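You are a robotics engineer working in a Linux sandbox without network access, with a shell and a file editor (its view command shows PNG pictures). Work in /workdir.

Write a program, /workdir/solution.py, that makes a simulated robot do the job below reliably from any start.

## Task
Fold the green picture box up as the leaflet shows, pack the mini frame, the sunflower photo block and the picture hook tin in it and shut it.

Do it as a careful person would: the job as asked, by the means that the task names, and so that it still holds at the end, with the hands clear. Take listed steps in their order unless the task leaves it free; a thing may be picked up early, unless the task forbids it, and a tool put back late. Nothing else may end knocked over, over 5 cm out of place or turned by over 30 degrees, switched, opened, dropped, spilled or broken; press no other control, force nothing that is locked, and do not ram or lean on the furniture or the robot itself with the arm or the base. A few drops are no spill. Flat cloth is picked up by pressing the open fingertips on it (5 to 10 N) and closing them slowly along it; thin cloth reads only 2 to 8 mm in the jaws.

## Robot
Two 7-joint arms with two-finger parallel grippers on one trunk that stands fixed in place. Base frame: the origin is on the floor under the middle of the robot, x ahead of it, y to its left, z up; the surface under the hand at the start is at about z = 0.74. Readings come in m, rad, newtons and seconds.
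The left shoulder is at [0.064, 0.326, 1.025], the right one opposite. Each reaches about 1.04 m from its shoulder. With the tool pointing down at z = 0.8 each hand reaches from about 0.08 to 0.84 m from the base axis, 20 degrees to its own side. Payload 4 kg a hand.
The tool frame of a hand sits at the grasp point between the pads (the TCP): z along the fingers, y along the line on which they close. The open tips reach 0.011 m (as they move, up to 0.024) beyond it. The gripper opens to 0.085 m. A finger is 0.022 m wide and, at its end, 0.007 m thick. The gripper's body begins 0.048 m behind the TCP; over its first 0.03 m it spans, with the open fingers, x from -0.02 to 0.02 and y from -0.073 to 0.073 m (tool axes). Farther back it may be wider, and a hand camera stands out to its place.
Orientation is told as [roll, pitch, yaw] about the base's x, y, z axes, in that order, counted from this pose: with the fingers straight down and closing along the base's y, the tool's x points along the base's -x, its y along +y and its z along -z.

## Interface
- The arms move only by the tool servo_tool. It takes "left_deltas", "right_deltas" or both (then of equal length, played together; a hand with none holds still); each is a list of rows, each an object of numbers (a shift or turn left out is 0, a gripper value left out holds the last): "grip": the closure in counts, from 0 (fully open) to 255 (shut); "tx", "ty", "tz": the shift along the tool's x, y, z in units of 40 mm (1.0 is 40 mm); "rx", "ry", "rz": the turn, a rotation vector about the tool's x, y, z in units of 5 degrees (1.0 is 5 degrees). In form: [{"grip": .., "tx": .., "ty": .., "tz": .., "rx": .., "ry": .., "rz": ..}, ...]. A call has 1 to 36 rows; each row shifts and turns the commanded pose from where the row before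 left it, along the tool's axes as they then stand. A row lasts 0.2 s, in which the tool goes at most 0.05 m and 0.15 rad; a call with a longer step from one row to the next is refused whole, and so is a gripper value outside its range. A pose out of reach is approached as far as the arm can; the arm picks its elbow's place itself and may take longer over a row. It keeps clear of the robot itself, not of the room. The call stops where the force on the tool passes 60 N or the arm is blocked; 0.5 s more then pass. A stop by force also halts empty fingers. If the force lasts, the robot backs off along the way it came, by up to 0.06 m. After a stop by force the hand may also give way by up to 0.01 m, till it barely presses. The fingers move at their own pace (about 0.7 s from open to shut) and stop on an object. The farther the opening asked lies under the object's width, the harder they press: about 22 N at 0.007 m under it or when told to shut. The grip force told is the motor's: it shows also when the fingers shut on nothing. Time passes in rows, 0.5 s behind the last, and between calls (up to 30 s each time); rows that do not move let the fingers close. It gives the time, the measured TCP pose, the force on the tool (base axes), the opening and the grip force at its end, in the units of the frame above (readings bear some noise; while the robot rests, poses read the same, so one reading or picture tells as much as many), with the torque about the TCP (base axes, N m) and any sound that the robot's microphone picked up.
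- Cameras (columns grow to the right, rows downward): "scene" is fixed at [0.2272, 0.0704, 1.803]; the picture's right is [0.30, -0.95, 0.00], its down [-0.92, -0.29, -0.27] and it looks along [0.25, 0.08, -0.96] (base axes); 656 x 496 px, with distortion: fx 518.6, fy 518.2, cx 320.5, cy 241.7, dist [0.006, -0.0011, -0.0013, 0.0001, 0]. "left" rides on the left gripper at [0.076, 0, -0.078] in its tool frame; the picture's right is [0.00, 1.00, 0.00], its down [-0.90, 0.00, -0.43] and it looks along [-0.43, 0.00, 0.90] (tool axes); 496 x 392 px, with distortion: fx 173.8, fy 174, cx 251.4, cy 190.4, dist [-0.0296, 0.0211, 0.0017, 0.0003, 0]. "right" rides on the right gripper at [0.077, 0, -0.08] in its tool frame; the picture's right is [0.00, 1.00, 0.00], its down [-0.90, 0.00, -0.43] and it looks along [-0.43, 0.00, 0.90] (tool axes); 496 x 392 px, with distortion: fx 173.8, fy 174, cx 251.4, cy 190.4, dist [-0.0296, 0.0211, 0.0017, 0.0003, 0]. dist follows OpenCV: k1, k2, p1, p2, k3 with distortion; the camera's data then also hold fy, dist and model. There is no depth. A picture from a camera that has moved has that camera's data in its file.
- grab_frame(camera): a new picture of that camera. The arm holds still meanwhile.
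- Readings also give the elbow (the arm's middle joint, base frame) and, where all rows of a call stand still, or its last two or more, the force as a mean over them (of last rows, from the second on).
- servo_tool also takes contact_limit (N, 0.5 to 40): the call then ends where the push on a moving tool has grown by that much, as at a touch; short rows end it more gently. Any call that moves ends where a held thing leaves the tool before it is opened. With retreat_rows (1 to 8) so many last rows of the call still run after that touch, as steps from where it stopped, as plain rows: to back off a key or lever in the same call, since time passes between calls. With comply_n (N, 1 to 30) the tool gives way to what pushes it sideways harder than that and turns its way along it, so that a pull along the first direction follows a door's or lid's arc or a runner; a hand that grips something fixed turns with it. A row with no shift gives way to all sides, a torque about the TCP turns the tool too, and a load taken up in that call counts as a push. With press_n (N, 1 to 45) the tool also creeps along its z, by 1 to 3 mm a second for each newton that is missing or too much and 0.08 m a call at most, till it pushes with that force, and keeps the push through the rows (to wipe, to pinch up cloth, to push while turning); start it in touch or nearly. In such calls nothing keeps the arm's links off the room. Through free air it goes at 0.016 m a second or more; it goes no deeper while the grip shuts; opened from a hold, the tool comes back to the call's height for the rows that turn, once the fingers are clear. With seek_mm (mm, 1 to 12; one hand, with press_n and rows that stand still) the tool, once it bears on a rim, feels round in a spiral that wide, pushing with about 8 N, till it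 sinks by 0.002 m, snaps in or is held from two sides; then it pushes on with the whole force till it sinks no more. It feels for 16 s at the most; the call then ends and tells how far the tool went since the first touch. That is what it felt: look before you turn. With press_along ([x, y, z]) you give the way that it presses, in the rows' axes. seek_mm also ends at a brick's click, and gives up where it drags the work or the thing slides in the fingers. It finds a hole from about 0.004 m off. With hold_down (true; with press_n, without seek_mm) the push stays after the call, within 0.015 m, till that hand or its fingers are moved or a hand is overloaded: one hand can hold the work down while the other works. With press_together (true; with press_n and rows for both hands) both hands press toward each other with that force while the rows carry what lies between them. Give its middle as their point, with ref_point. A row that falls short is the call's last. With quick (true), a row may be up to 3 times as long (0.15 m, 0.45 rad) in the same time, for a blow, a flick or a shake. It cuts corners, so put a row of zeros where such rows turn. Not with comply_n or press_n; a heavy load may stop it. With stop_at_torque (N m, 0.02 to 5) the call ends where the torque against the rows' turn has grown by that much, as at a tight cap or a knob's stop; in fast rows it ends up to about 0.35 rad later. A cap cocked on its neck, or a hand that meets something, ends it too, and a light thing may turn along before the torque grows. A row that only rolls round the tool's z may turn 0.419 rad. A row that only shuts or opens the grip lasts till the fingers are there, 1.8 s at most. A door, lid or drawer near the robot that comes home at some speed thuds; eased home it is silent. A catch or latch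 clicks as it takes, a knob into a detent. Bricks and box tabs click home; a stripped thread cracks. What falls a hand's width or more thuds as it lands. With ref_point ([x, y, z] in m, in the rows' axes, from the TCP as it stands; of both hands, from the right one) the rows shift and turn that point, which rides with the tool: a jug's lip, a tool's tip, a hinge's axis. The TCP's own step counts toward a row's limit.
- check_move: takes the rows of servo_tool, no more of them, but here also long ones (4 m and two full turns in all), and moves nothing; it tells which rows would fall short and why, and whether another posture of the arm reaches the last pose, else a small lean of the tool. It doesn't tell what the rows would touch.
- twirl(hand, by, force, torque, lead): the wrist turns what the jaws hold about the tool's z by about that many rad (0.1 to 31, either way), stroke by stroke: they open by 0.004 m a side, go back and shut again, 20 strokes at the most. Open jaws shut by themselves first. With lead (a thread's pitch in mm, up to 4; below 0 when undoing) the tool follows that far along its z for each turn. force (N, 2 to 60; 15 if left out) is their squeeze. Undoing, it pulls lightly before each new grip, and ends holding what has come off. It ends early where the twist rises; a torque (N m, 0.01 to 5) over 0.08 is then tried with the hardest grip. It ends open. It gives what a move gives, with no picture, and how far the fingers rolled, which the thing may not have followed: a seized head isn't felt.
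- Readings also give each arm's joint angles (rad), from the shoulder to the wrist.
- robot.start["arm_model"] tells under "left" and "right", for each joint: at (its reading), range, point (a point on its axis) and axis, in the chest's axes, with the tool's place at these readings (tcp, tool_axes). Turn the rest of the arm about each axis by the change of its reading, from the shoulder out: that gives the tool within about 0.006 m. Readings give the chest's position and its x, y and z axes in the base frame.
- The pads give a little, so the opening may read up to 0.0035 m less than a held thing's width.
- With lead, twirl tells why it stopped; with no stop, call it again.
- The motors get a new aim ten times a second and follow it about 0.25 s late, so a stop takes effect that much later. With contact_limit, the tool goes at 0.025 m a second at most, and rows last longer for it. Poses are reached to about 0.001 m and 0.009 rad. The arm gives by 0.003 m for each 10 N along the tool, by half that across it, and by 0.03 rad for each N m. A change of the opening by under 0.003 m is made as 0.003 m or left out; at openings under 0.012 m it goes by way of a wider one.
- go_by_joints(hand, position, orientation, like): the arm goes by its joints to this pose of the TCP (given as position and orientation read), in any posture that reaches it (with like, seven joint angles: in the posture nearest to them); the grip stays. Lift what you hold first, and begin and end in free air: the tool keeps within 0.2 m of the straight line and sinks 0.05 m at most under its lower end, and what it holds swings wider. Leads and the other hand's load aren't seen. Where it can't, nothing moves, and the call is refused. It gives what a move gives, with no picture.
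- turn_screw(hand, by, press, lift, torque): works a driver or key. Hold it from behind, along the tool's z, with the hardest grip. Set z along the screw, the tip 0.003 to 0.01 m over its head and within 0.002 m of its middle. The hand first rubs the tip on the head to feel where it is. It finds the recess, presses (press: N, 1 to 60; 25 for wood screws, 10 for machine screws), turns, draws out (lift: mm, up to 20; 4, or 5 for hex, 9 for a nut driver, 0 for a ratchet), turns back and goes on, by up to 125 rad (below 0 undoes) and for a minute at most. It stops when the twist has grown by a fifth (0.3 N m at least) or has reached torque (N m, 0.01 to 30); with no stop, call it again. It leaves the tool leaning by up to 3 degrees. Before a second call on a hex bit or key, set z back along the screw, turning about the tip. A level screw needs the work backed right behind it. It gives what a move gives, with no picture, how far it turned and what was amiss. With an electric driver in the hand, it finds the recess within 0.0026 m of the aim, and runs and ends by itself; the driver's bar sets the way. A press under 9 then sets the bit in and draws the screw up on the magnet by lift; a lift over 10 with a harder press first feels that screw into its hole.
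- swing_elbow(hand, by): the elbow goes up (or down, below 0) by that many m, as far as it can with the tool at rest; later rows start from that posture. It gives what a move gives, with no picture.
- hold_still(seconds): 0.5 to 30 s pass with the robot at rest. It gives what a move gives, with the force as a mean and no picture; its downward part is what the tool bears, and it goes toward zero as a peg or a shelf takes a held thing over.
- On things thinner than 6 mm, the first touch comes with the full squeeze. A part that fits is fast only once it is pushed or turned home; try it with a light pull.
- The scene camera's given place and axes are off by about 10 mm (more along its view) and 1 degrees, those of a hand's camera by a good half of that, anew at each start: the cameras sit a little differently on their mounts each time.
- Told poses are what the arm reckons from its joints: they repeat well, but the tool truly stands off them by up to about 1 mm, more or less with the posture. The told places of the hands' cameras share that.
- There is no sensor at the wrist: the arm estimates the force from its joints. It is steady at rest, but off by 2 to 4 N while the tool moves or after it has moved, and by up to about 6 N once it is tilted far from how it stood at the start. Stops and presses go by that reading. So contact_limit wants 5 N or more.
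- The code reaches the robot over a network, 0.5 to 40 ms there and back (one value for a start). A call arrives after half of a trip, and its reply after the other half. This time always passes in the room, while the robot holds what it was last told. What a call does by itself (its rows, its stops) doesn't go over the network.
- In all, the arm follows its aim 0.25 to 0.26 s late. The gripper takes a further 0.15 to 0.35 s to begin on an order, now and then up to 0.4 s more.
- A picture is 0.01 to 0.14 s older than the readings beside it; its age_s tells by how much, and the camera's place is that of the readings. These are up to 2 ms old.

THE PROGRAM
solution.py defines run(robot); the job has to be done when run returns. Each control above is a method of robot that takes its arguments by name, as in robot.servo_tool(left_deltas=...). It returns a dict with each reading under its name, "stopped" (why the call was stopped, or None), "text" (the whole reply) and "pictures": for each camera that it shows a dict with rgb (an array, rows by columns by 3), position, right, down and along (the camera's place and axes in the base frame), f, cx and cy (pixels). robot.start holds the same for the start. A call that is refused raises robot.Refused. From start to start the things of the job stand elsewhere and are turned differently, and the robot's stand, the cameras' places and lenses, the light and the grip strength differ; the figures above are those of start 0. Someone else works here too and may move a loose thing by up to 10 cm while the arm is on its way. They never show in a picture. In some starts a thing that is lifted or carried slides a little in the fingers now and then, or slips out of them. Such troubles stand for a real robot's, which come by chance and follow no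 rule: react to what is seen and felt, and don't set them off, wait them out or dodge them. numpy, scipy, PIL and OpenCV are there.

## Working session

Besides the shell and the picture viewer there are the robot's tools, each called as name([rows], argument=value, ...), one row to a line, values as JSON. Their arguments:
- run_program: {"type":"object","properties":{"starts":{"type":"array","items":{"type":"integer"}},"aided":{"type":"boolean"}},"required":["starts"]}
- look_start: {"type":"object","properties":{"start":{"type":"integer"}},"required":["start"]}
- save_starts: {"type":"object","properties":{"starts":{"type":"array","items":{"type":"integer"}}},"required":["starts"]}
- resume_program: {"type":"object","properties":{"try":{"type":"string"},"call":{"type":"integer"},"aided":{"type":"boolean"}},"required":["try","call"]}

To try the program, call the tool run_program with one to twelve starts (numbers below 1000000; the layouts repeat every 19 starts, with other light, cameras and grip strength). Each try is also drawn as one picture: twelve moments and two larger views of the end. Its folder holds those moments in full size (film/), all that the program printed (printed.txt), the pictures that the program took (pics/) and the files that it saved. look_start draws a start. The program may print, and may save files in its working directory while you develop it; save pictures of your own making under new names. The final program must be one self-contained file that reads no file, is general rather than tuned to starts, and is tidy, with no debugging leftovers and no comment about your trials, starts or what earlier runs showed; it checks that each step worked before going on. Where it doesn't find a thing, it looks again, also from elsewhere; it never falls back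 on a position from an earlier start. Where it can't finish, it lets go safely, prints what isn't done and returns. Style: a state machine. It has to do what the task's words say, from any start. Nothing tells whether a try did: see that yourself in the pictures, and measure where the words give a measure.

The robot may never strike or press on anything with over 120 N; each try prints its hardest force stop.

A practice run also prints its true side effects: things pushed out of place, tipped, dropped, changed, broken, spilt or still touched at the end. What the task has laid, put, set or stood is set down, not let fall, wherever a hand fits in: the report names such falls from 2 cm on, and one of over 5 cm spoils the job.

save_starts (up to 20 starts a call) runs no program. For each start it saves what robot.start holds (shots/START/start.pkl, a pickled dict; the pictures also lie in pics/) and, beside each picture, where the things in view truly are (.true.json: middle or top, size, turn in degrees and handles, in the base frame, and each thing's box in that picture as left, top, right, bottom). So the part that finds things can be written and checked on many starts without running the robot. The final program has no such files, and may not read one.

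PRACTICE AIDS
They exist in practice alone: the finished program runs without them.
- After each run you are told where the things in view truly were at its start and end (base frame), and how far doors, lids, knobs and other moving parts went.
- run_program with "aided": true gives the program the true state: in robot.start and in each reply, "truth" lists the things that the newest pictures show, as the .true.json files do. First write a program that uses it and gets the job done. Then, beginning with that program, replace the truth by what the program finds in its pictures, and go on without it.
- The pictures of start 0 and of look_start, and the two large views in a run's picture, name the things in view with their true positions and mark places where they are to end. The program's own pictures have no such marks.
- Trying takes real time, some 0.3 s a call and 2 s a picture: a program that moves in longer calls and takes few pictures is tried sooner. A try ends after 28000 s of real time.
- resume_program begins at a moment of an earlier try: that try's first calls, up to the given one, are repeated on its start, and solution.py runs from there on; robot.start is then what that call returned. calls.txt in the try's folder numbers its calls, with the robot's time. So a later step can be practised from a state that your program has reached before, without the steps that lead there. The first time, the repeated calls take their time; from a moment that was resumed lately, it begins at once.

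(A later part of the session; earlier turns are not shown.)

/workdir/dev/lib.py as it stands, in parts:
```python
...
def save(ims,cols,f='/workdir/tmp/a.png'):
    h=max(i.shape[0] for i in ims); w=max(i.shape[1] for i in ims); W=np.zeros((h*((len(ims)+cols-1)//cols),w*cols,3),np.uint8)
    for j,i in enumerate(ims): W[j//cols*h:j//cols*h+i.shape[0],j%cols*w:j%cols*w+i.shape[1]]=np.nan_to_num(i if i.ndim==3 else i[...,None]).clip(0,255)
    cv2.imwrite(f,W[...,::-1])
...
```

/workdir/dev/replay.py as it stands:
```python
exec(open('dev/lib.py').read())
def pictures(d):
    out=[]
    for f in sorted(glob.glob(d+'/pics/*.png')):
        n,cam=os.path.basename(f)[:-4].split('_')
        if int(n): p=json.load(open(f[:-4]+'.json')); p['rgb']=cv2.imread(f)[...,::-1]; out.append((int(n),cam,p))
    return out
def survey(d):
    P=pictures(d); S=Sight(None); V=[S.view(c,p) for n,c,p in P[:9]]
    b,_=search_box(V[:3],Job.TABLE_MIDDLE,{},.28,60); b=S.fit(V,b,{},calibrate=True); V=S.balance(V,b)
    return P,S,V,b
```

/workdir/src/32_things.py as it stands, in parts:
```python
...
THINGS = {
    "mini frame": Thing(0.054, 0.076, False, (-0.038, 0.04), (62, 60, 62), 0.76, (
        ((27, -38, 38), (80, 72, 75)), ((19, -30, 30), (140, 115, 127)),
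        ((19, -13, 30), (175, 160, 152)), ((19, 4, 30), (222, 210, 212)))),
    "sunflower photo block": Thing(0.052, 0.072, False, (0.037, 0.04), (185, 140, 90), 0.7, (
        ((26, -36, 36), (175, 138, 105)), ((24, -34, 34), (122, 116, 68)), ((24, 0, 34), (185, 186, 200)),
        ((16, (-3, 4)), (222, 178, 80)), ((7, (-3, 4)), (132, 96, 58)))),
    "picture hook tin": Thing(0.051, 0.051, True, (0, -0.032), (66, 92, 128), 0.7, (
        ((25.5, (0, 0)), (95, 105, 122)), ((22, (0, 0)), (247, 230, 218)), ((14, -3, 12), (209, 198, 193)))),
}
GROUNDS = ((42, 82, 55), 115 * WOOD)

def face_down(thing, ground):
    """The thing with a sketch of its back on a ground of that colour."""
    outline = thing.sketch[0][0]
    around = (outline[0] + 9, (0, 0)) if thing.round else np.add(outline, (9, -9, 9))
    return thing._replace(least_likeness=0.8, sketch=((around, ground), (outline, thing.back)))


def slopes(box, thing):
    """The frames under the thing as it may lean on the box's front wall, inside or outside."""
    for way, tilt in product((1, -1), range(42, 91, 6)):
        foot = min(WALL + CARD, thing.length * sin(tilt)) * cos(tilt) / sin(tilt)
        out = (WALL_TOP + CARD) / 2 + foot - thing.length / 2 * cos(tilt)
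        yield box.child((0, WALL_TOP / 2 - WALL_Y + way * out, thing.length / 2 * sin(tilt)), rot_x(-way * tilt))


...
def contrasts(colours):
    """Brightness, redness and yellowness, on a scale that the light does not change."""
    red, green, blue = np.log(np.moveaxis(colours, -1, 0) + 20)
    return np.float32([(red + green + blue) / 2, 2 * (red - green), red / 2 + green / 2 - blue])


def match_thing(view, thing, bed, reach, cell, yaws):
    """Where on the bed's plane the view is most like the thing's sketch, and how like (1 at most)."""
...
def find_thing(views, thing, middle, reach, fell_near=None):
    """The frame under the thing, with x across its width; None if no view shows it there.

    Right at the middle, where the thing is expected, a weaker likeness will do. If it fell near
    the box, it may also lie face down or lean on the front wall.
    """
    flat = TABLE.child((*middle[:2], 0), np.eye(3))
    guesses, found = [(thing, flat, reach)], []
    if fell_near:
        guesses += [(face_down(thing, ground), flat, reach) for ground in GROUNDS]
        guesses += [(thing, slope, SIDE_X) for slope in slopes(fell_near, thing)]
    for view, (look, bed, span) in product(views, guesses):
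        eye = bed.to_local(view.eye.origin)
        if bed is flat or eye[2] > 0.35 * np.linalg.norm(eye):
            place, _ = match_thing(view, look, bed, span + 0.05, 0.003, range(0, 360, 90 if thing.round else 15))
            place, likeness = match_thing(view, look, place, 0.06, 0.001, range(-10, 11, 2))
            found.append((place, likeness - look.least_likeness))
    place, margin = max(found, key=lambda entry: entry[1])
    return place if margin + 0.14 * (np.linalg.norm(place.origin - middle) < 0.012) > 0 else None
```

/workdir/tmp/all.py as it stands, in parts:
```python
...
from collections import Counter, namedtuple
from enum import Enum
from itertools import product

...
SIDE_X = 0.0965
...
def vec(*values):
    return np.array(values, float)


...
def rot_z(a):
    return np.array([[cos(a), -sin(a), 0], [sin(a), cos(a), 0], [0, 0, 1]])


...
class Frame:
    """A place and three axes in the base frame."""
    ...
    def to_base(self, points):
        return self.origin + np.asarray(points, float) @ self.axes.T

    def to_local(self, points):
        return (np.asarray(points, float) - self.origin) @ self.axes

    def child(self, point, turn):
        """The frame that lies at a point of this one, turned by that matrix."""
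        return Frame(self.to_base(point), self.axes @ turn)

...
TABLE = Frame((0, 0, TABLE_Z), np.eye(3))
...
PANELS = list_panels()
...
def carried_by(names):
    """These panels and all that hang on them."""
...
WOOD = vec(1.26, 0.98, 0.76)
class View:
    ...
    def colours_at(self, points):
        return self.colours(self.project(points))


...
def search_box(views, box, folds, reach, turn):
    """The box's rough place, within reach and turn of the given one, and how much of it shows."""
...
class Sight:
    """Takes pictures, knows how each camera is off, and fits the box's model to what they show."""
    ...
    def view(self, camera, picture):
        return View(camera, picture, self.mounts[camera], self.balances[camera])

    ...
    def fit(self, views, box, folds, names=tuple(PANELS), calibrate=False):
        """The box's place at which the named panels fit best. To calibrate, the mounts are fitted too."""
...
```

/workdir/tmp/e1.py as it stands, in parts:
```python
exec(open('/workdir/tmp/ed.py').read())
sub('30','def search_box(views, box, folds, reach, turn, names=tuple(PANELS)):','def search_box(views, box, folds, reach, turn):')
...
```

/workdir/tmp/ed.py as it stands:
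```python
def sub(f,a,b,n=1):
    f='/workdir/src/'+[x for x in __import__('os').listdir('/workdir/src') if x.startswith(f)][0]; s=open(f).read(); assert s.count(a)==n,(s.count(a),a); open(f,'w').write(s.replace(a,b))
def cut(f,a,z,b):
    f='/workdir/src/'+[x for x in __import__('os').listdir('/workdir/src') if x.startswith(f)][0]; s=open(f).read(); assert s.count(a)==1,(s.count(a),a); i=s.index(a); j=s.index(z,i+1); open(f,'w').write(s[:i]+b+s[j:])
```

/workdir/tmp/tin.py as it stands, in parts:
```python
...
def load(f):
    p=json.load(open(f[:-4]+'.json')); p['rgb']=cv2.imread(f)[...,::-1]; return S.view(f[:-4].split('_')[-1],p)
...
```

resume_program(try="058_start31", call=242, aided=true)

```text
start 31: the program ran to its end; ended at 1634 s after 404 calls; force stops 0; side effects: gift tin was dropped, not set down; picture: runs/066_start31/film.png
truly, at the start (base frame, m): green picture box middle [0.598, 0.225, 0.741], turned 26.0 degrees; mini frame middle [0.654, -0.105, 0.748], turned 11.0 degrees; green picture box inside top [0.598, 0.226, 0.743], turned 26.0 degrees; sunflower photo block middle [0.495, -0.104, 0.748], turned -10.0 degrees; picture hook tin middle [0.459, -0.009, 0.748], turned 38.0 degrees; green picture box left side middle [0.487, 0.171, 0.741], turned to 0.0 degrees (shut 90.0, open 0.0); green picture box left back ear middle [0.432, 0.286, 0.741], turned to 0.0 degrees (shut 90.0, open 0.0); green picture box back wall middle [0.543, 0.34, 0.741], turned to -0.0 degrees (shut 90.0, open 0.0); mantel clock middle [0.75, -0.345, 0.809], turned -90.0 degrees; green picture box left front ear middle [0.543, 0.057, 0.741], turned to -0.0 degrees (shut 90.0, open 0.0); green picture box front wall middle [0.654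, 0.109, 0.741], turned to -0.0 degrees (shut 90.0, open 0.0); green picture box wall top middle [0.667, 0.082, 0.741], turned to -0.0 degrees (shut 90.0, open 0.0); green picture box left lid wing middle [0.386, 0.406, 0.741], turned to 0.0 degrees (shut 90.0, open 0.0); green picture box right side middle [0.709, 0.278, 0.741], turned to 0.0 degrees (shut 90.0, open 0.0); green picture box lid middle [0.49, 0.451, 0.741], turned to 0.0 degrees (shut 90.0, open 0.0); green picture box right back ear middle [0.654, 0.393, 0.741], turned to 0.0 degrees (shut 90.0, open 0.0)
truly, at the end (base frame, m): green picture box middle [0.499, 0.218, 0.741], turned -3.0 degrees; mini frame middle [0.461, 0.266, 0.751], turned 173.0 degrees; green picture box inside top [0.499, 0.22, 0.743], turned -3.0 degrees; sunflower photo block middle [0.52, 0.091, 0.774], turned -3.0 degrees; picture hook tin middle [0.489, 0.194, 0.751], turned -89.0 degrees; green picture box lid flap middle [0.509, 0.421, 0.969], turned to 55.9 degrees (shut 90.0, open 0.0); green picture box left lid wing middle [0.414, 0.385, 0.871], turned to 86.9 degrees (shut 90.0, open 0.0); green picture box lid middle [0.508, 0.399, 0.86], turned to 36.3 degrees (shut 90.0, open 0.0); green picture box right lid wing middle [0.598, 0.376, 0.871], turned to 93.3 degrees (shut 90.0, open 0.0); mantel clock middle [0.75, -0.345, 0.809], turned -90.0 degrees; green picture box left back ear middle [0.437, 0.318, 0.768], turned to 92.4 degrees (shut 90.0, open 0.0); green picture box back wall middle [0.505, 0.342, 0.756], turned to 32.8 degrees (shut 90.0, open 0.0); green picture box left side middle [0.403, 0.223, 0.768], turned to 89.2 degrees (shut 90.0, open 0.0); small spray bottle trigger middle [0.93, -0.341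, 0.92], turned to -0.0 degrees (shut 0.0, open 20.0); green picture box right back ear middle [0.572, 0.314, 0.768], turned to 89.0 degrees (shut 90.0, open 0.0); felt buffing block middle [0.76, -0.48, 0.757], turned -10.0 degrees
truly, parts that move: green picture box left side turns from 90 (shut) to 0 (open) degrees: 0 at the start, 0 to 89.7 on the way, 89.2 at the end; green picture box left back ear turns from 90 (shut) to 0 (open) degrees: 0 at the start, 0 to 92.5 on the way, 92.4 at the end; green picture box back wall turns from 90 (shut) to 0 (open) degrees: -0 at the start, -0 to 33.5 on the way, 32.8 at the end; green picture box left front ear turns from 90 (shut) to 0 (open) degrees: -0 at the start, -0 to 89.6 on the way, 89.6 at the end; green picture box front wall turns from 90 (shut) to 0 (open) degrees: -0 at the start, -0 to 89.5 on the way, 89.5 at the end; green picture box wall top turns from 90 (shut) to 0 (open) degrees: -0 at the start, -0 to 88.3 on the way, 88.1 at the end; green picture box left lid wing turns from 90 (shut) to 0 (open) degrees: 0 at the start, 0 to 87 on the way, 86.9 at the end; green picture box right side turns from 90 (shut) to 0 (open) degrees: 0 at the start, 0 to 89.2 on the way, 89.1 at the end
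beside the mini frame
  holds mini [0.05, 90.0, -6.0, 0.0] cost 0.2
  laid [-0.037  0.04   0.011] 0
mini frame 0.0 1 -> [-0.053 -0.124  0.036] -2.0 58
Could not lay them in the box: the mini frame is not in the jaws
  holds mini [0.05, 270.0, -36.0, 0.0] cost 0.2
  laid [-0.042  0.041  0.011] 0
  holds sunf [0.05, 90.0, -18.0, 0.0] cost 0.1
  laid [0.041 0.039 0.011] 0
sunflower photo block 0.008 0 -> [ 0.04  -0.027  0.011] -3.0 180
Could not lay them in the box: the sunflower photo block is not in the jaws
  holds sunf [0.05, 90.0, -18.0, 0.0] cost 0.1
  laid [0.036 0.04  0.011] 180
sunflower photo block -0.022 0 -> [ 0.029 -0.125  0.034] -2.0 122
Could not lay them in the box: the sunflower photo block is not in the jaws
Could not find the things to pack: the sunflower photo block is not to be seen
Could not find the things to pack: the sunflower photo block is not to be seen
Could not find the things to pack: the sunflower photo block is not to be seen
Could not find the things to pack: the sunflower photo block is not to be seen
  holds pict [0.05, 105.0, 0.0, 0.0] cost 0.0
  laid [ 0.    -0.033  0.011] 0
picture hook tin -0.022 0 -> [-0.008 -0.236  0.008] 2.0 0
Could not lay them in the box: the picture hook tin is not in the jaws
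Could not find the things to pack: the sunflower photo block is not to be seen
Could not find the things to pack: the sunflower photo block is not to be seen
Could not find the things to pack: the sunflower photo block is not to be seen
Could not find the things to pack: the sunflower photo block is not to be seen
  holds pict [0.05, 0.0, 0.0, 0.0] cost 0.0
  laid [ 0.    -0.032  0.011] 0
picture hook tin -0.012 0 -> [-0.009 -0.025  0.011] -89.0 180
Could not lay them in the box: the picture hook tin is not in the jaws
Could not find the things to pack: the sunflower photo block is not to be seen
Could not find the things to pack: the sunflower photo block is not to be seen
Could not find the things to pack: the sunflower photo block is not to be seen
Could not find the things to pack: the sunflower photo block is not to be seen
Could not pick them up: the picture hook tin is no longer there
Could not find the things to pack: the sunflower photo block is not to be seen
Not done: find the things to pack; pick them up; lay them in the box; make room for shutting the box; shut the lid.
Not packed: sunflower photo block, picture hook tin.
final Ns=89 Fs=89 NF=90 FF=90 NB=92 FB=89 fw=90 wt=88 iw=91 bw=33 lid=36 Nw=87 Fw=93 fl=56
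```

```bash
cd /workdir && head -14 runs/066_start31/printed.txt; grep -n "box=\|!!\|>>" runs/066_start31/trace.txt | cut -c1-170 | head -50;  export OMP_NUM_THREADS=1 OPENBLAS_NUM_THREADS=1; cat > tmp/q1.py <<'E'
exec(open('dev/lib.py').read())
P=pickle.load(open('runs/066_start31/pics.pkl','rb'))
sel=[(i,p) for i,p in enumerate(P) if p[2].startswith('hover') and any(p[4].get(n,{}).get('tilt',0)>5 for n in THINGS)]
print([(i,p[0]) for i,p in sel])
sel=sel[:14]+sel[-2:]
save([cv2.resize(p[3]['rgb'],(400,316)) for i,p in sel],4)
E
python3 tmp/q1.py
```

```text
  holds mini [0.05, 90.0, -12.0, 0.0] cost 0.1
  laid [-0.042  0.036  0.011] 0
Could not lay them in the box: a finger met something beside the mini frame
  holds mini [0.05, 90.0, -12.0, 4.0] cost 0.2
  laid [-0.042  0.039  0.011] 0
Could not lay them in the box: a finger met something beside the mini frame
  holds mini [0.05, 90.0, -6.0, 0.0] cost 0.2
  laid [-0.037  0.04   0.011] 0
mini frame 0.0 1 -> [-0.053 -0.124  0.036] -2.0 58
Could not lay them in the box: the mini frame is not in the jaws
  holds mini [0.05, 270.0, -36.0, 0.0] cost 0.2
  laid [-0.042  0.041  0.011] 0
  holds sunf [0.05, 90.0, -18.0, 0.0] cost 0.1
  laid [0.041 0.039 0.011] 0
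2:243 592s choose:1662 box=0.525,0.222,0.741,-1,0 Ns=89 Fs=89 NB=92 fw=90 wt=88 iw=91 bw=34 lid=37 Nw=87 Fw=93 fl=56 |r -2.5,-188.3,199.4 F0,0,-1 g85.1
16:260 623s put_in:1728 box=0.524,0.222,0.741,-1,0  |r -38.2,38.7,8.3 F-0,1,-6 g54.1
17:261 625s put_in:1730 box=0.519,0.221,0.741,-1,0  |r -33.4,39.3,9.2 F-1,-0,-1 g62.1
22:267 632s hover:1683 box=0.516,0.221,0.741,-1,0  |r -37.1,35.7,37.4 F-0,-0,-1 g84.8
24:   >> stopped in row 2 (right hand): the force on the tool changed by as much as was asked; the commanded pose now lies on the row's line, as far along as the tool got
25:!! a finger met something beside the mini frame
26:270 636s let_go:1442 box=0.515,0.221,0.741,-1,0  |l -138.1,156.0,319.6 F2,-1,1 g85.1
28:272 638s let_go:1442 box=0.514,0.221,0.741,-1,0  |r -34.7,35.3,27.4 F-0,-1,-2 g84.8
40:285 668s pick:1704 box=0.513,0.221,0.741,-1,0  |r -34.5,37.3,7.4 F-2,1,-4 g54.7
45:291 672s put_in:1728 box=0.512,0.221,0.741,-1,0  |r -37.8,38.9,8.9 F-1,-0,-6 g54.7
46:292 674s put_in:1730 box=0.509,0.220,0.741,-2,0  |r -35.2,39.3,10.6 F-1,-0,-1 g62.4
51:298 682s hover:1683 box=0.504,0.220,0.741,-2,0  |r -36.5,37.6,35.1 F-1,-0,-1 g85.1
53:   >> stopped in row 2 (right hand): the force on the tool changed by as much as was asked; the commanded pose now lies on the row's line, as far along as the tool got
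54:!! a finger met something beside the mini frame
55:301 686s let_go:1442 box=0.503,0.220,0.741,-2,0  |l -128.4,155.4,319.7 F2,-0,0 g85.1
57:303 688s let_go:1442 box=0.502,0.220,0.741,-2,0  |r -34.3,37.7,25.8 F-1,-1,-0 g85.1
74:323 721s put_in:1730 box=0.501,0.220,0.741,-2,0  |r -36.3,40.3,10.0 F-1,1,-2 g62.1
105:362 813s put_in:1728 box=0.498,0.220,0.741,-3,0  |r -36.9,40.6,14.8 F1,2,-3 g54.4
106:363 814s put_in:1730 box=0.494,0.219,0.741,-3,0  |r -32.7,41.0,15.3 F0,1,-1 g62.1
123:384 852s put_in:1730 box=0.497,0.218,0.741,-3,0  |r 34.4,39.7,10.1 F0,1,-1 g60.2
130:393 869s pick:1704 box=0.498,0.218,0.741,-3,0  |r 37.1,38.1,9.5 F0,-1,-3 g53.1
154:422 932s put_in:1730 box=0.499,0.218,0.741,-3,0  |r 34.3,40.1,10.6 F-1,0,-2 g60.2
174:!! the sunflower photo block is not to be seen
183:!! the sunflower photo block is not to be seen
192:!! the sunflower photo block is not to be seen
201:!! the sunflower photo block is not to be seen
241:!! the sunflower photo block is not to be seen
250:!! the sunflower photo block is not to be seen
259:!! the sunflower photo block is not to be seen
268:!! the sunflower photo block is not to be seen
308:!! the sunflower photo block is not to be seen
317:!! the sunflower photo block is not to be seen
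326:!! the sunflower photo block is not to be seen
335:!! the sunflower photo block is not to be seen
347:!! the picture hook tin is no longer there
356:!! the sunflower photo block is not to be seen
[(38, 349), (39, 352), (40, 354), (61, 411), (62, 413), (67, 427), (68, 429), (86, 485), (87, 487), (92, 501), (93, 503), (111, 559), (112, 561), (117, 575), (118, 577), (136, 633)]
```

View /workdir/tmp/a.png

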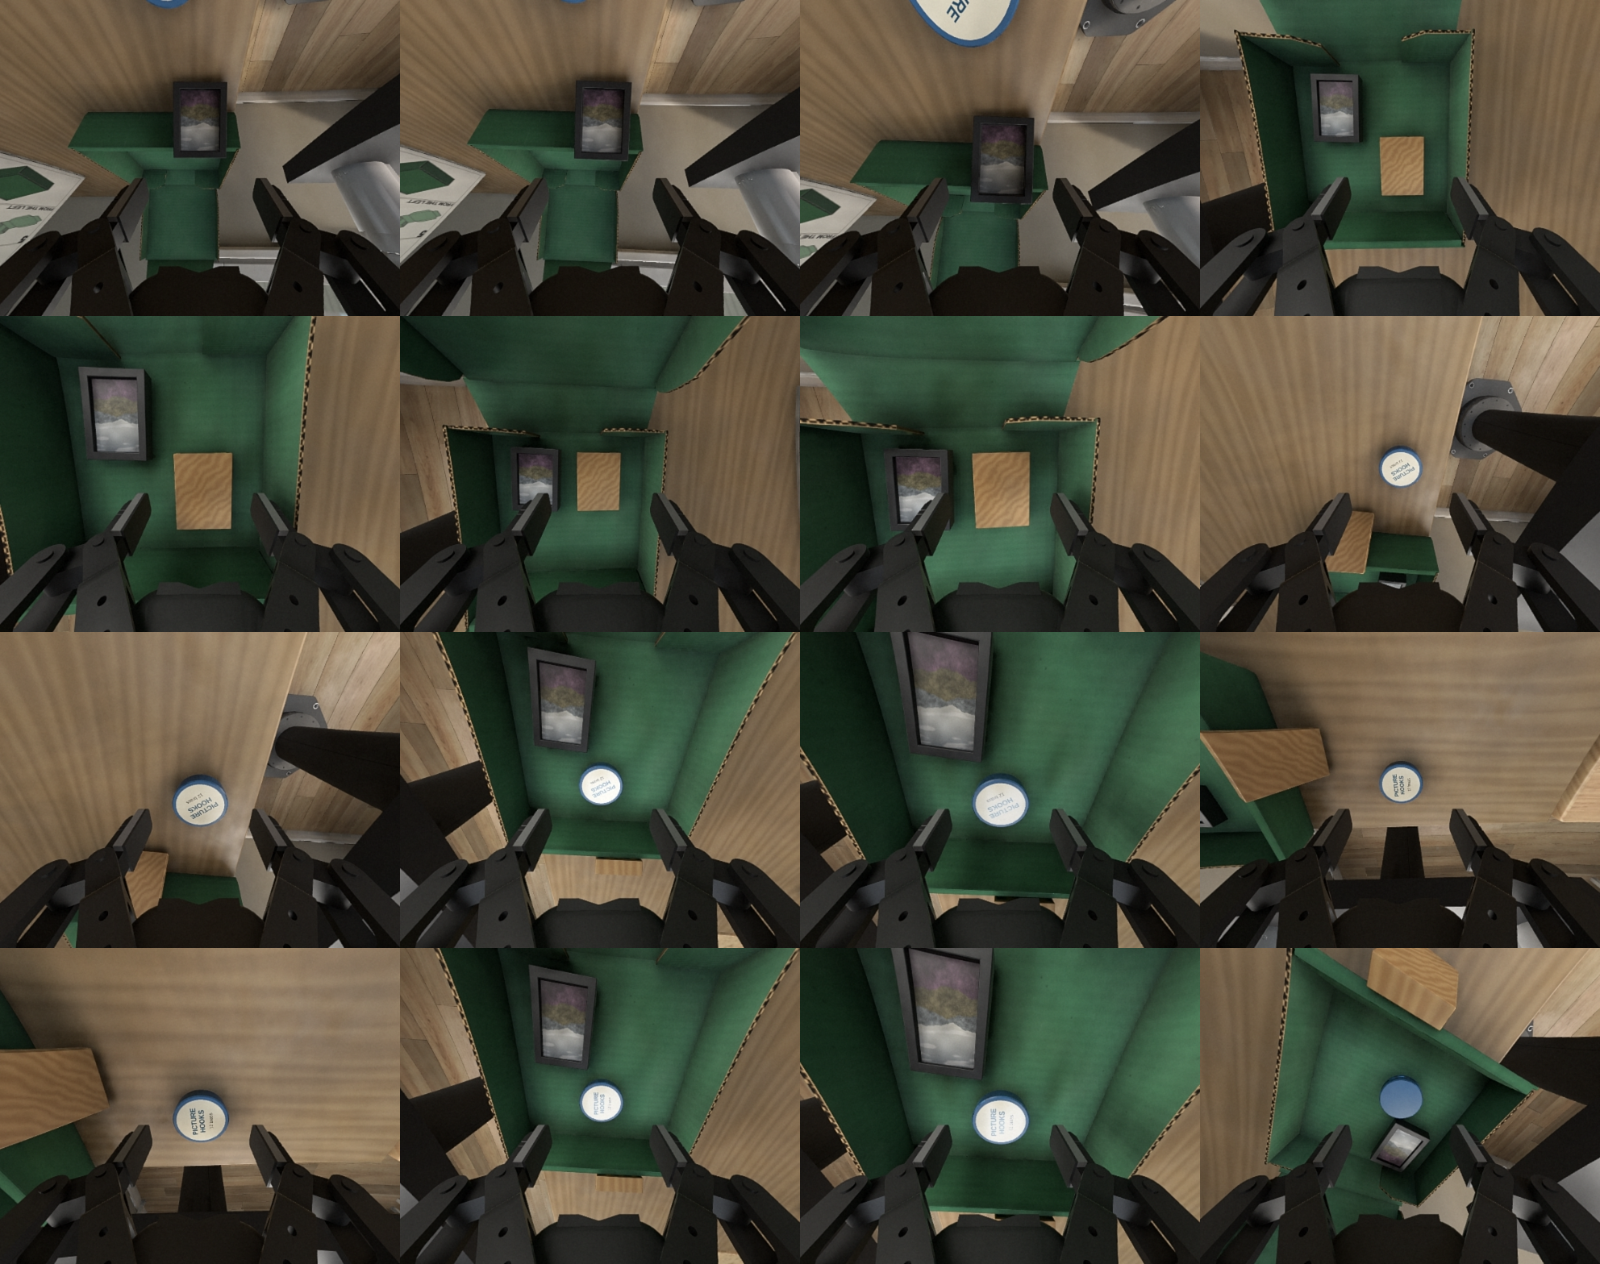

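```bash
cd /workdir && export OMP_NUM_THREADS=1 OPENBLAS_NUM_THREADS=1; cat > tmp/q3.py <<'E'
exec(open('dev/replay.py').read())
def cases():
    out=[]
    s=pickle.load(open('runs/058_start31/states.pkl','rb'))[-1][2]
    S=Sight(None); S.mounts=s['mounts']; S.balances=s['balances']
    for d in ('065_start31','066_start31'):
        P=pickle.load(open(f'runs/{d}/pics.pkl','rb')); L=pickle.load(open(f'runs/{d}/locs.pkl','rb'))
        for i,p in enumerate(P):
            if p[1]=='left': continue
            for n in THINGS:
                t=p[4].get(n)
                if t and t['tilt']>170:
                    l=[l for l in L if l['pics'][0]<=i][-1]['after']
                    out.append((f'{d[:3]}:{i} {p[1]} {p[2][:6]}',S.view(p[1],p[3]),n,Frame((*t['centre'][:2],.74),rot_z(t['yaw'])),Frame(*l[0]),l[1]))
    return out
if __name__=='__main__':
  ims=[]
  for tag,v,n,tr,box,folds in cases():
    th=THINGS[n]; o=f'{tag} {n[:4]}'
    for g in GROUNDS:
        pl,l=match_thing(v,face_down(th,g),tr,.06,.001,range(-10,11,2)); o+=f' {l:.2f}({np.linalg.norm(pl.origin-tr.origin)*1000:.0f})'
    x,y=.001*np.mgrid[-60:61,-60:61]; c=v.colours_at(tr.to_base(np.stack([x,y,0*x+.016],-1))); ims.append(c)
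    print(o,c[50:70,50:70].mean((0,1)).round(),np.median(c[[26,94],50:70],(0,1)).round())
  save(ims,10)
E
python3 tmp/q3.py
```

```text
065:22 scene locate pict 0.27(59) 0.87(2) [ 58.  87. 122.] [101.  80.  63.]
065:24 right locate pict 0.37(1) 0.54(13) [ 76.  95. 124.] [93. 73. 56.]
065:25 right experi pict 0.33(60) 0.77(3) [ 62.  85. 116.] [95. 74. 58.]
065:26 right experi pict 0.34(67) 0.66(3) [ 72.  86. 109.] [90. 71. 55.]
066:56 scene run:14 sunf 0.65(4) 0.22(3) [152. 109.  72.] [51. 66. 50.]
066:57 right run:14 sunf 0.95(1) 0.28(2) [153. 111.  74.] [40. 59. 43.]
066:58 scene locate sunf 0.91(1) 0.31(2) [173. 129.  88.] [53. 74. 59.]
066:60 right locate sunf 0.88(10) 0.31(10) [175. 131.  91.] [54. 73. 56.]
066:61 right hover: sunf 0.95(2) 0.29(2) [163. 120.  82.] [50. 72. 56.]
066:62 right hover: sunf 0.95(1) 0.29(2) [139.  99.  66.] [46. 67. 51.]
066:63 scene locate sunf 0.29(50) 0.20(63) [84. 63. 47.] [121. 117. 110.]
066:65 right locate sunf 0.59(14) 0.30(58) [138.  97.  64.] [136.  95.  63.]
066:66 right put_in sunf 0.95(1) 0.29(1) [149. 108.  72.] [35. 52. 39.]
066:67 right hover: sunf 0.92(1) 0.28(1) [148. 110.  76.] [37. 55. 42.]
066:68 right hover: sunf 0.91(1) 0.27(1) [155. 113.  78.] [43. 63. 50.]
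066:119 scene run:14 pict 0.50(66) 0.32(7) [ 53.  79. 110.] [32. 49. 37.]
066:120 right run:14 pict 0.68(1) 0.19(10) [ 54.  77. 104.] [35. 53. 38.]
066:121 scene locate pict 0.68(0) 0.24(5) [ 60.  92. 131.] [43. 67. 53.]
066:123 right locate pict 0.57(3) 0.28(15) [ 72.  98. 133.] [44. 68. 51.]
066:124 scene locate pict 0.67(1) 0.24(5) [ 60.  91. 130.] [44. 67. 53.]
066:126 right locate pict 0.43(4) 0.30(51) [ 83. 103. 129.] [40. 54. 47.]
066:127 scene locate pict 0.69(1) 0.23(5) [ 59.  91. 130.] [42. 64. 51.]
066:129 right locate pict 0.56(4) 0.31(68) [113. 126. 151.] [75. 79. 62.]
066:130 scene locate pict 0.68(0) 0.24(5) [ 60.  91. 130.] [44. 67. 53.]
066:132 right locate pict 0.44(4) 0.27(60) [ 58.  82. 110.] [30. 47. 34.]
066:133 scene locate pict 0.68(1) 0.23(5) [ 60.  91. 130.] [42. 65. 52.]
066:135 right locate pict 0.57(4) 0.29(59) [ 91. 109. 139.] [44. 67. 54.]
066:136 right hover: pict 0.68(1) 0.15(49) [ 97. 115. 145.] [42. 64. 50.]
066:137 scene locate pict 0.68(1) 0.23(5) [ 60.  91. 130.] [43. 67. 53.]
066:139 right locate pict 0.44(4) 0.32(60) [106. 115. 135.] [61. 73. 66.]
```

View /workdir/tmp/a.png

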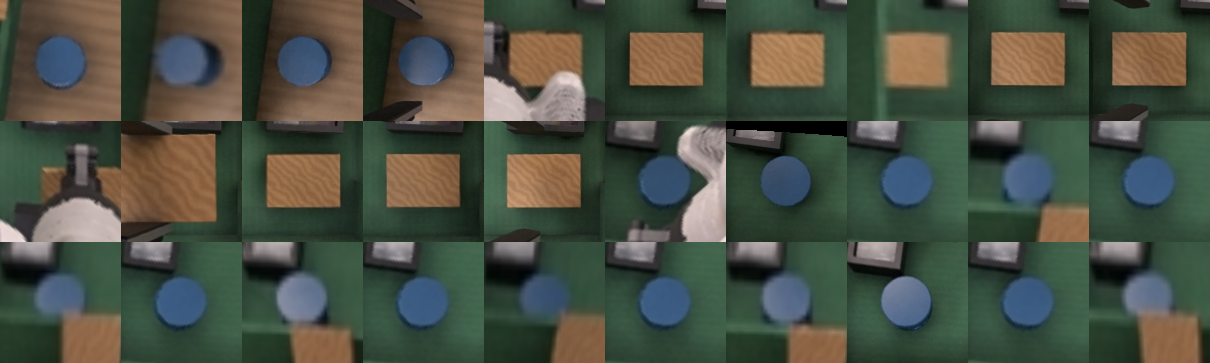

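```bash
cd /workdir && export OMP_NUM_THREADS=1 OPENBLAS_NUM_THREADS=1; cat > tmp/e.py <<'E'
exec(open('/workdir/tmp/ed.py').read())
sub('32','(66, 92, 128)','(70, 94, 126)')
sub('32','(185, 140, 90)','(160, 118, 78)')
sub('32','((42, 82, 55), 115 * WOOD)','((43, 66, 52), 85 * WOOD)')
E
python3 tmp/e.py; python3 tmp/q3.py | cut -c1-48 | paste - -; ls tmp/sv | head -3; sed -n 1,25p tmp/d3.py; cat > tmp/q4.py <<'E'
exec(open('dev/replay.py').read())
import sys
# cache calibrated choose views of final-build runs
for d in sorted(glob.glob('runs/06[234]_*'))[int(sys.argv[1])::2]:
    f='tmp/ch/'+os.path.basename(d)+'.pkl'
    if os.path.exists(f): continue
    P,S,V,b=survey(d)
    park=[i for i in range(12,len(P)) if P[i][1]=='right' and P[i][2]['position'][2]>1.1 and P[i-1][1]=='left']
    if not park: continue
    i=park[0]; folds=dict.fromkeys(PANELS,90); folds.update({'back wall':34,'lid':36,'flap':56})
    W=[S.view(c,p) for n,c,p in P[i-2:i+1]]
    b,_=search_box(W,TABLE.child((.52,.18,0),np.eye(3)),folds,.15,28); b=S.fit(W,b,folds,[n for n in PANELS if n not in carried_by(['back wall'])])
    pickle.dump(dict(d=d,mounts=S.mounts,balances=S.balances,box=(b.origin,b.axes),park=park),open(f,'wb'))
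E
mkdir -p tmp/ch; (python3 tmp/q4.py 0 & python3 tmp/q4.py 1; wait); ls tmp/ch | wc -l
```

```text
065:22 scene locate pict 0.32(60) 0.93(1) [ 58. 	065:24 right locate pict 0.57(1) 0.57(8) [ 76.  
065:25 right experi pict 0.46(61) 0.87(2) [ 62. 	065:26 right experi pict 0.46(65) 0.77(2) [ 72. 
066:56 scene run:14 sunf 0.66(4) 0.34(3) [152. 1	066:57 right run:14 sunf 0.95(1) 0.46(2) [153. 1
066:58 scene locate sunf 0.92(1) 0.49(1) [173. 1	066:60 right locate sunf 0.88(9) 0.48(9) [175. 1
066:61 right hover: sunf 0.95(2) 0.46(2) [163. 1	066:62 right hover: sunf 0.95(1) 0.46(2) [139.  
066:63 scene locate sunf 0.31(50) 0.32(62) [84. 	066:65 right locate sunf 0.59(14) 0.41(60) [138.
066:66 right put_in sunf 0.96(1) 0.46(1) [149. 1	066:67 right hover: sunf 0.93(1) 0.45(1) [148. 1
066:68 right hover: sunf 0.92(1) 0.43(1) [155. 1	066:119 scene run:14 pict 0.60(5) 0.41(4) [ 53. 
066:120 right run:14 pict 0.78(1) 0.33(1) [ 54. 	066:121 scene locate pict 0.79(1) 0.41(2) [ 60. 
066:123 right locate pict 0.64(2) 0.30(11) [ 72.	066:124 scene locate pict 0.79(1) 0.41(2) [ 60. 
066:126 right locate pict 0.50(5) 0.27(61) [ 83.	066:127 scene locate pict 0.81(1) 0.41(3) [ 59. 
066:129 right locate pict 0.64(4) 0.31(59) [113.	066:130 scene locate pict 0.79(1) 0.41(2) [ 60. 
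066:132 right locate pict 0.53(4) 0.29(13) [ 58.	066:133 scene locate pict 0.80(1) 0.41(2) [ 60. 
066:135 right locate pict 0.64(4) 0.27(59) [ 91.	066:136 right hover: pict 0.73(1) 0.13(65) [ 97.
066:137 scene locate pict 0.80(1) 0.41(2) [ 60. 	066:139 right locate pict 0.50(5) 0.31(60) [106.
101.pkl
102.pkl
103.pkl
import sys
exec(open('dev/dryjob.py').read().split("if __name__")[0])
def calibrated(d):
    V,b,th=pickle.load(open(f"tmp/sv/{d.split('start')[1]}.pkl",'rb')); return None,b,V,None
_pp=plan_place; NOTE=[]
def plan_place(robot,room,box,folds,work):
    t=time.process_time(); p=_pp(robot,room,box,folds,work); t=time.process_time()-t
    out=[n for n,q in room.things.items() if oblong_distance(box,(SIDE_X,WALL_Y),q.origin)>0]; a=o=1
    g=vec(-SIDE_X,.06,0) if work is tray_work else vec(0,-EAR_Y,0)
    for s in np.linspace(0,1,15):
        A=box.axes@rot_z(s*(p.yaw-box.yaw)); B=Frame(box.to_base(g)*(1-s)+s*p.to_base(g)-A@g,A); fr=panel_frames(B,folds)
        c=np.vstack([fr[n].to_base(RIMS[n][0]) for n in PANELS]); c=c[c[:,2]<.77]; a=min(a,room.to_things(c,out).min()); o=min(o,room.to_others(c).min())
    NOTE.append(f'{min(a,o,.099)*1000:.0f}{"t" if a<o else "o"}'); NOTE.append(t); return p
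for n in sorted((int(os.path.basename(f)[:-4]) for f in glob.glob('tmp/sv/*.pkl') if len(os.path.basename(f))>6),key=lambda n:(n%19,n))[int(sys.argv[1])::2]:
    NOTE.clear(); dry(f'runs/start{n}'); print(' clear',*NOTE[::2],f'cpu {max(NOTE[1::2]):.1f}',flush=True)
31
```

```bash
cd /workdir && export OMP_NUM_THREADS=1 OPENBLAS_NUM_THREADS=1; cat > tmp/e.py <<'E'
exec(open('/workdir/tmp/ed.py').read())
cut('32','GROUNDS = ','def slopes','''GROUNDS = ((43, 66, 52), (60, 105, 72), (70, 55, 42), (105, 82, 64), (160, 130, 105), (190, 180, 170))


def face_down(view, thing):
    """The view and the thing in two greys, the lighter for what has the colour of the thing's back."""
    palette = contrasts(vec(thing.back, *GROUNDS, *(other.back for other in THINGS.values())))
    layers = contrasts(cv2.blur(view.rgb, (3, 3)))
    nearest = np.linalg.norm(layers[..., None] - palette[:, None, None], axis=0).argmin(axis=-1)
    view, outline = copy(view), thing.sketch[0][0]
    view.rgb = np.float32(np.dstack([100 + 50 * (nearest == 0)] * 3))
    around = (outline[0] + 10, (0, 0)) if thing.round else np.add(outline, (10, -10, 10))
    return view, thing._replace(least_likeness=0.74, sketch=((around, 100), (outline, 150)))


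''')
cut('32','''    guesses, found = [(thing, flat, reach)], []''','''            place, _ = match_thing(view, look''','''    looks, beds, found = [(view, thing) for view in views], [(flat, reach)], []
    if fell_near:
        looks += [face_down(view, thing) for view in views]
        beds += [(slope, SIDE_X) for slope in slopes(fell_near, thing)]
    for (view, look), (bed, span) in product(looks, beds):
        eye = bed.to_local(view.eye.origin)
        if bed is flat or look is thing and eye[2] > 0.35 * np.linalg.norm(eye):
''')
sub('10','from enum import Enum\n','from copy import copy\nfrom enum import Enum\n')
E
python3 tmp/e.py; cat tmp/ed.py; cat > tmp/q5.py <<'E'
exec(open('tmp/q3.py').read().split("if __name__")[0])
ims=[]
C=cases()
c=pickle.load(open('tmp/ch/064_start2010.pkl','rb')); S=Sight(None); S.mounts=c['mounts']; S.balances=c['balances']
for n,cam,p in pictures(c['d']):
    if n in (295,297,310,312,323,328,331,333): C.append((f'2010:{n} {cam}',S.view(cam,p),'mini frame',Frame((.489,.117,.74),rot_z(83)),None,None))
out=[]
for tag,v,n,tr,box,folds in C:
    th=THINGS[n]; w,lk=face_down(v,th)
    pl,l=match_thing(w,lk,tr,.06,.001,range(-10,11,2))
    x,y=.001*np.mgrid[-60:61,-60:61]; g=tr.to_base(np.stack([x,y,0*x+.016],-1)); ims.append(np.vstack([v.colours_at(g),w.colours_at(g)*3-250]))
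    out.append(f'{tag[:14]} {n[:4]} {l:.2f}({np.linalg.norm(pl.origin-tr.origin)*1000:.0f})')
print(' | '.join(out))
save(ims,13)
E
python3 tmp/q5.py
```

```text
def sub(f,a,b,n=1):
    f='/workdir/src/'+[x for x in __import__('os').listdir('/workdir/src') if x.startswith(f)][0]; s=open(f).read(); assert s.count(a)==n,(s.count(a),a); open(f,'w').write(s.replace(a,b))
def cut(f,a,z,b):
    f='/workdir/src/'+[x for x in __import__('os').listdir('/workdir/src') if x.startswith(f)][0]; s=open(f).read(); assert s.count(a)==1,(s.count(a),a); i=s.index(a); j=s.index(z,i+1); open(f,'w').write(s[:i]+b+s[j:])
065:22 scene l pict 0.97(1) | 065:24 right l pict 0.94(2) | 065:25 right e pict 0.96(1) | 065:26 right e pict 0.87(1) | 066:56 scene r sunf 0.81(2) | 066:57 right r sunf 0.99(1) | 066:58 scene l sunf 0.95(1) | 066:60 right l sunf 0.57(8) | 066:61 right h sunf 0.98(2) | 066:62 right h sunf 0.97(1) | 066:63 scene l sunf 0.35(45) | 066:65 right l sunf 0.50(23) | 066:66 right p sunf 0.99(1) | 066:67 right h sunf 0.89(1) | 066:68 right h sunf 0.82(1) | 066:119 scene  pict 0.93(1) | 066:120 right  pict 0.97(1) | 066:121 scene  pict 0.98(1) | 066:123 right  pict 0.93(2) | 066:124 scene  pict 0.98(1) | 066:126 right  pict 0.85(5) | 066:127 scene  pict 0.98(1) | 066:129 right  pict 0.66(5) | 066:130 scene  pict 0.98(1) | 066:132 right  pict 0.86(5) | 066:133 scene  pict 0.98(1) | 066:135 right  pict 0.92(3) | 066:136 right  pict 0.95(2) | 066:137 scene  pict 0.98(1) | 066:139 right  pict 0.75(8) | 2010:295 scene mini 0.99(1) | 2010:297 right mini 0.83(8) | 2010:310 scene mini 0.99(1) | 2010:312 right mini 0.34(34) | 2010:323 right mini 0.39(37) | 2010:328 right mini 0.94(2) | 2010:331 scene mini 0.98(1) | 2010:333 right mini 0.91(2)
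```

View /workdir/tmp/a.png

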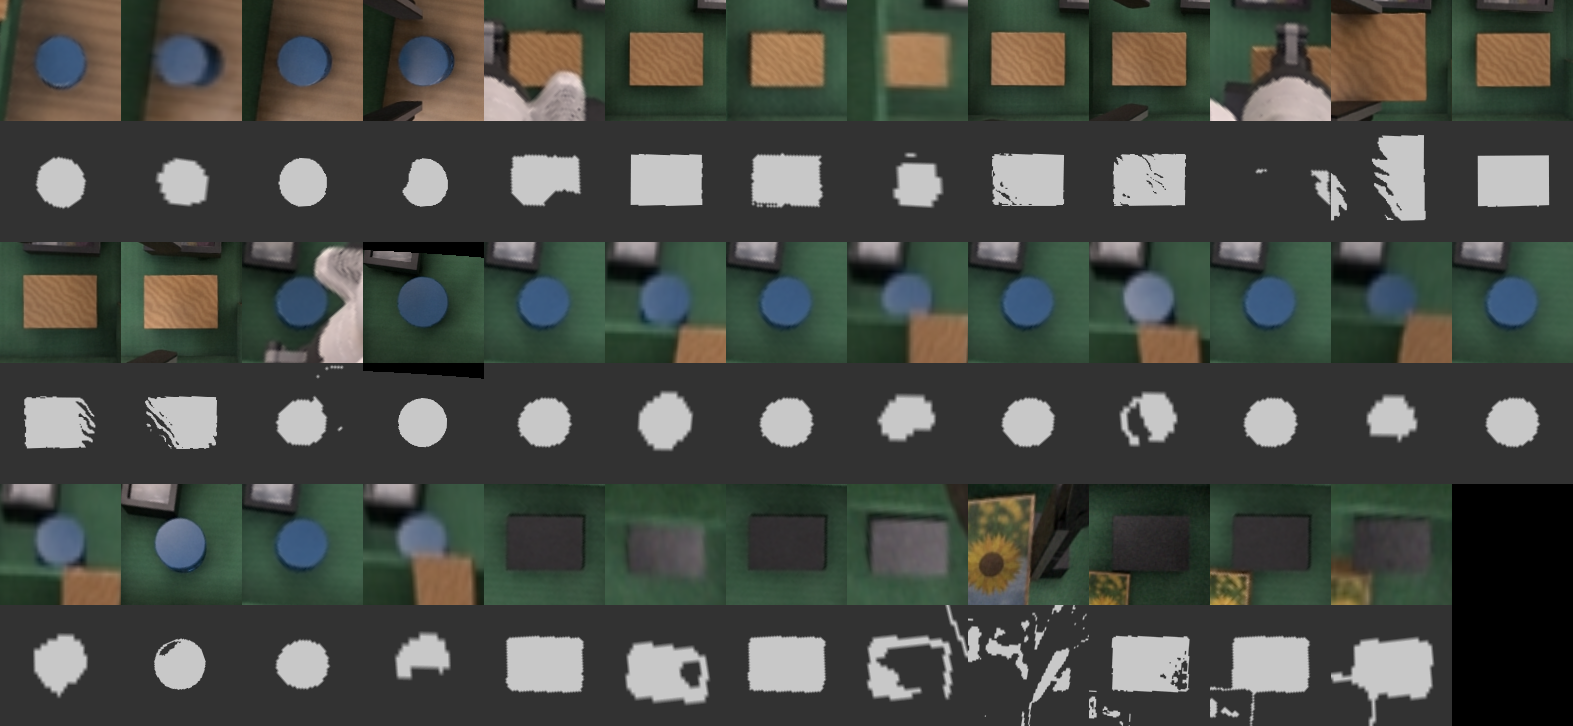

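```bash
cd /workdir && export OMP_NUM_THREADS=1 OPENBLAS_NUM_THREADS=1; cat > tmp/e.py <<'E'
exec(open('/workdir/tmp/ed.py').read())
sub('32','((43, 66, 52), (60, 105, 72), (70, 55, 42), (105, 82, 64), (160, 130, 105), (190, 180, 170))','((45, 70, 55), 70 * WOOD, 130 * WOOD, (200, 190, 180))')
sub('32','''    nearest = np.linalg.norm(layers[..., None] - palette[:, None, None], axis=0).argmin(axis=-1)
''','''    nearest = np.tensordot((0.06, 1, 1), (layers[..., None] - palette[:, None, None]) ** 2, 1).argmin(axis=-1)
''')
sub('32','(62, 60, 62)','(70, 66, 69)')
sub('32','(70, 94, 126)','(78, 100, 130)')
sub('32','(160, 118, 78)','(158, 114, 75)')
E
python3 tmp/e.py; python3 tmp/q5.py; cat > tmp/q6.py <<'E'
exec(open('dev/replay.py').read())
for f in sorted(glob.glob('tmp/ch/*.pkl'))[int(sys.argv[1])::2]:
    c=pickle.load(open(f,'rb')); S=Sight(None); S.mounts=c['mounts']; S.balances=c['balances']; box=Frame(*c['box']); P=pictures(c['d']); i=c['park'][0]
    V=[S.view(cam,p) for n,cam,p in P[i-2:i+1]]; o=c['d'][-4:]
    flat=TABLE.child((.58,-.02,0),np.eye(3))
    def m(v,lk,bed,span):
        pl,_=match_thing(v,lk,bed,span+.05,.003,range(0,360,90 if lk.round else 15)); return match_thing(v,lk,pl,.06,.001,range(-10,11,2))
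    for n,th in THINGS.items():
        up=max((m(v,th,flat,.36) for v in V),key=lambda e:e[1])
        dn=max(((*m(*face_down(v,th),flat,.36),v.camera) for v in V),key=lambda e:e[1])
        sl=max(((*m(v,th,s,SIDE_X),v.camera) for v in V for s in list(slopes(box,th))[::2] if s.to_local(v.eye.origin)[2]>.35*np.linalg.norm(s.to_local(v.eye.origin))),key=lambda e:e[1])
        o+=f" | {up[1]:.2f} dn {dn[1]:.2f}{dn[2][0]}"+(f"@{dn[0].origin[0]:.2f},{dn[0].origin[1]:.2f}" if dn[1]>.7 and np.linalg.norm(dn[0].origin-up[0].origin)>.02 else '=' if dn[1]>.7 else '')+f" sl {sl[1]:.2f}{sl[2][0]}"
    print(o,flush=True)
E
(timeout 560 python3 tmp/q6.py 0 & timeout 560 python3 tmp/q6.py 1; wait)
```

```text
065:22 scene l pict 0.98(1) | 065:24 right l pict 0.82(6) | 065:25 right e pict 0.98(2) | 065:26 right e pict 0.95(2) | 066:56 scene r sunf 0.81(2) | 066:57 right r sunf 0.98(1) | 066:58 scene l sunf 0.81(1) | 066:60 right l sunf 0.49(1) | 066:61 right h sunf 0.87(2) | 066:62 right h sunf 0.90(2) | 066:63 scene l sunf 0.38(52) | 066:65 right l sunf 0.61(19) | 066:66 right p sunf 0.98(1) | 066:67 right h sunf 0.77(1) | 066:68 right h sunf 0.78(1) | 066:119 scene  pict 0.98(1) | 066:120 right  pict 0.99(1) | 066:121 scene  pict 0.99(1) | 066:123 right  pict 0.90(3) | 066:124 scene  pict 0.99(1) | 066:126 right  pict 0.88(10) | 066:127 scene  pict 0.99(1) | 066:129 right  pict 0.70(8) | 066:130 scene  pict 0.99(1) | 066:132 right  pict 0.88(8) | 066:133 scene  pict 0.99(1) | 066:135 right  pict 0.90(5) | 066:136 right  pict 0.98(1) | 066:137 scene  pict 0.99(1) | 066:139 right  pict 0.79(12) | 2010:295 scene mini 0.98(2) | 2010:297 right mini 0.93(7) | 2010:310 scene mini 0.98(2) | 2010:312 right mini 0.89(3) | 2010:323 right mini 0.50(74) | 2010:328 right mini 0.97(1) | 2010:331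 scene mini 0.97(2) | 2010:333 right mini 0.92(2)
t112 | 0.94 dn 0.50r sl 0.49r | 0.89 dn 0.59s sl 0.59r | 0.92 dn 0.26r sl 0.31r
t111 | 0.94 dn 0.65s sl 0.52r | 0.90 dn 0.58s sl 0.59r | 0.91 dn 0.38r sl 0.37r
t114 | 0.94 dn 0.64s sl 0.60r | 0.90 dn 0.68s sl 0.56r | 0.91 dn 0.12l sl 0.34s
t113 | 0.93 dn 0.59s sl 0.52r | 0.90 dn 0.65r sl 0.59r | 0.91 dn 0.12r sl 0.37r
t116 | 0.92 dn 0.64s sl 0.47s | 0.90 dn 0.65s sl 0.57r | 0.91 dn 0.13r sl 0.30l
t115 | 0.91 dn 0.48s sl 0.52s | 0.90 dn 0.74r@0.65,0.23 sl 0.56r | 0.85 dn 0.12s sl 0.42s
t118 | 0.93 dn 0.67s sl 0.57l | 0.89 dn 0.70s sl 0.58r | 0.92 dn 0.41r sl 0.48r
t117 | 0.90 dn 0.47s sl 0.52s | 0.90 dn 0.71r@0.75,-0.39 sl 0.59r | 0.90 dn 0.42r sl 0.37s
t120 | 0.93 dn 0.68r sl 0.49r | 0.90 dn 0.71r@0.75,-0.39 sl 0.60r | 0.90 dn 0.12r sl 0.38r
t119 | 0.92 dn 0.59s sl 0.69r | 0.90 dn 0.62s sl 0.58r | 0.91 dn 0.42r sl 0.53r
t122 | 0.92 dn 0.68s sl 0.55s | 0.90 dn 0.59s sl 0.58r | 0.92 dn 0.32r sl 0.42s
t121 | 0.93 dn 0.55s sl 0.67r | 0.90 dn 0.62r sl 0.60r | 0.93 dn 0.21r sl 0.47r
t124 | 0.94 dn 0.78r= sl 0.50s | 0.91 dn 0.43r sl 0.56r | 0.92 dn 0.20r sl 0.39s
t123 | 0.93 dn 0.73s@0.61,-0.30 sl 0.47s | 0.91 dn 0.74r@0.79,-0.31 sl 0.56s | 0.92 dn 0.27s sl 0.32r
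t126 | 0.93 dn 0.63s sl 0.51s | 0.90 dn 0.63s sl 0.61r | 0.62 dn 0.30s sl 0.39r
t125 | 0.92 dn 0.65s sl 0.48r | 0.90 dn 0.62s sl 0.58r | 0.92 dn 0.27s sl 0.37s
t128 | 0.89 dn 0.84s@0.80,-0.19 sl 0.49r | 0.90 dn 0.63r sl 0.64s | 0.88 dn 0.32s sl 0.40r
t127 | 0.94 dn 0.68s sl 0.60r | 0.90 dn 0.71r@0.37,-0.02 sl 0.56r | 0.90 dn 0.44r sl 0.35s
t126 | 0.93 dn 0.65s sl 0.55r | 0.90 dn 0.64s sl 0.58r | 0.91 dn 0.31s sl 0.43r
t129 | 0.94 dn 0.69r sl 0.56r | 0.90 dn 0.64r sl 0.61r | 0.90 dn 0.23s sl 0.45r
1997 | 0.93 dn 0.64r sl 0.55r | 0.89 dn 0.66s sl 0.65r | 0.92 dn 0.16r sl 0.36r
1996 | 0.91 dn 0.65s sl 0.53s | 0.90 dn 0.61r sl 0.58s | 0.93 dn 0.25r sl 0.38l
2002 | 0.93 dn 0.63s sl 0.55r | 0.90 dn 0.69r sl 0.59r | 0.90 dn 0.22r sl 0.41r
2000 | 0.94 dn 0.73s@0.48,-0.36 sl 0.45l | 0.90 dn 0.61s sl 0.59s | 0.90 dn 0.36r sl 0.39s
2004 | 0.93 dn 0.67r sl 0.44s | 0.90 dn 0.74s@0.78,-0.29 sl 0.54r | 0.91 dn 0.29s sl 0.40s
2003 | 0.94 dn 0.70s sl 0.57l | 0.91 dn 0.68r sl 0.58r | 0.90 dn 0.33r sl 0.41l
2008 | 0.95 dn 0.69s sl 0.49l | 0.90 dn 0.60s sl 0.58r | 0.90 dn 0.40r sl 0.38r
2007 | 0.93 dn 0.64s sl 0.62r | 0.90 dn 0.80r@0.27,-0.01 sl 0.61r | 0.90 dn 0.16r sl 0.48r
2010 | 0.92 dn 0.72s@0.53,-0.27 sl 0.54r | 0.90 dn 0.56r sl 0.58r | 0.92 dn 0.22s sl 0.42s
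2009 | 0.89 dn 0.70s sl 0.51r | 0.91 dn 0.66r sl 0.57r | 0.88 dn 0.36s sl 0.49r
2012 | 0.92 dn 0.71s@0.31,0.09 sl 0.57s | 0.90 dn 0.63r sl 0.58r | 0.93 dn 0.38s sl 0.46s
```

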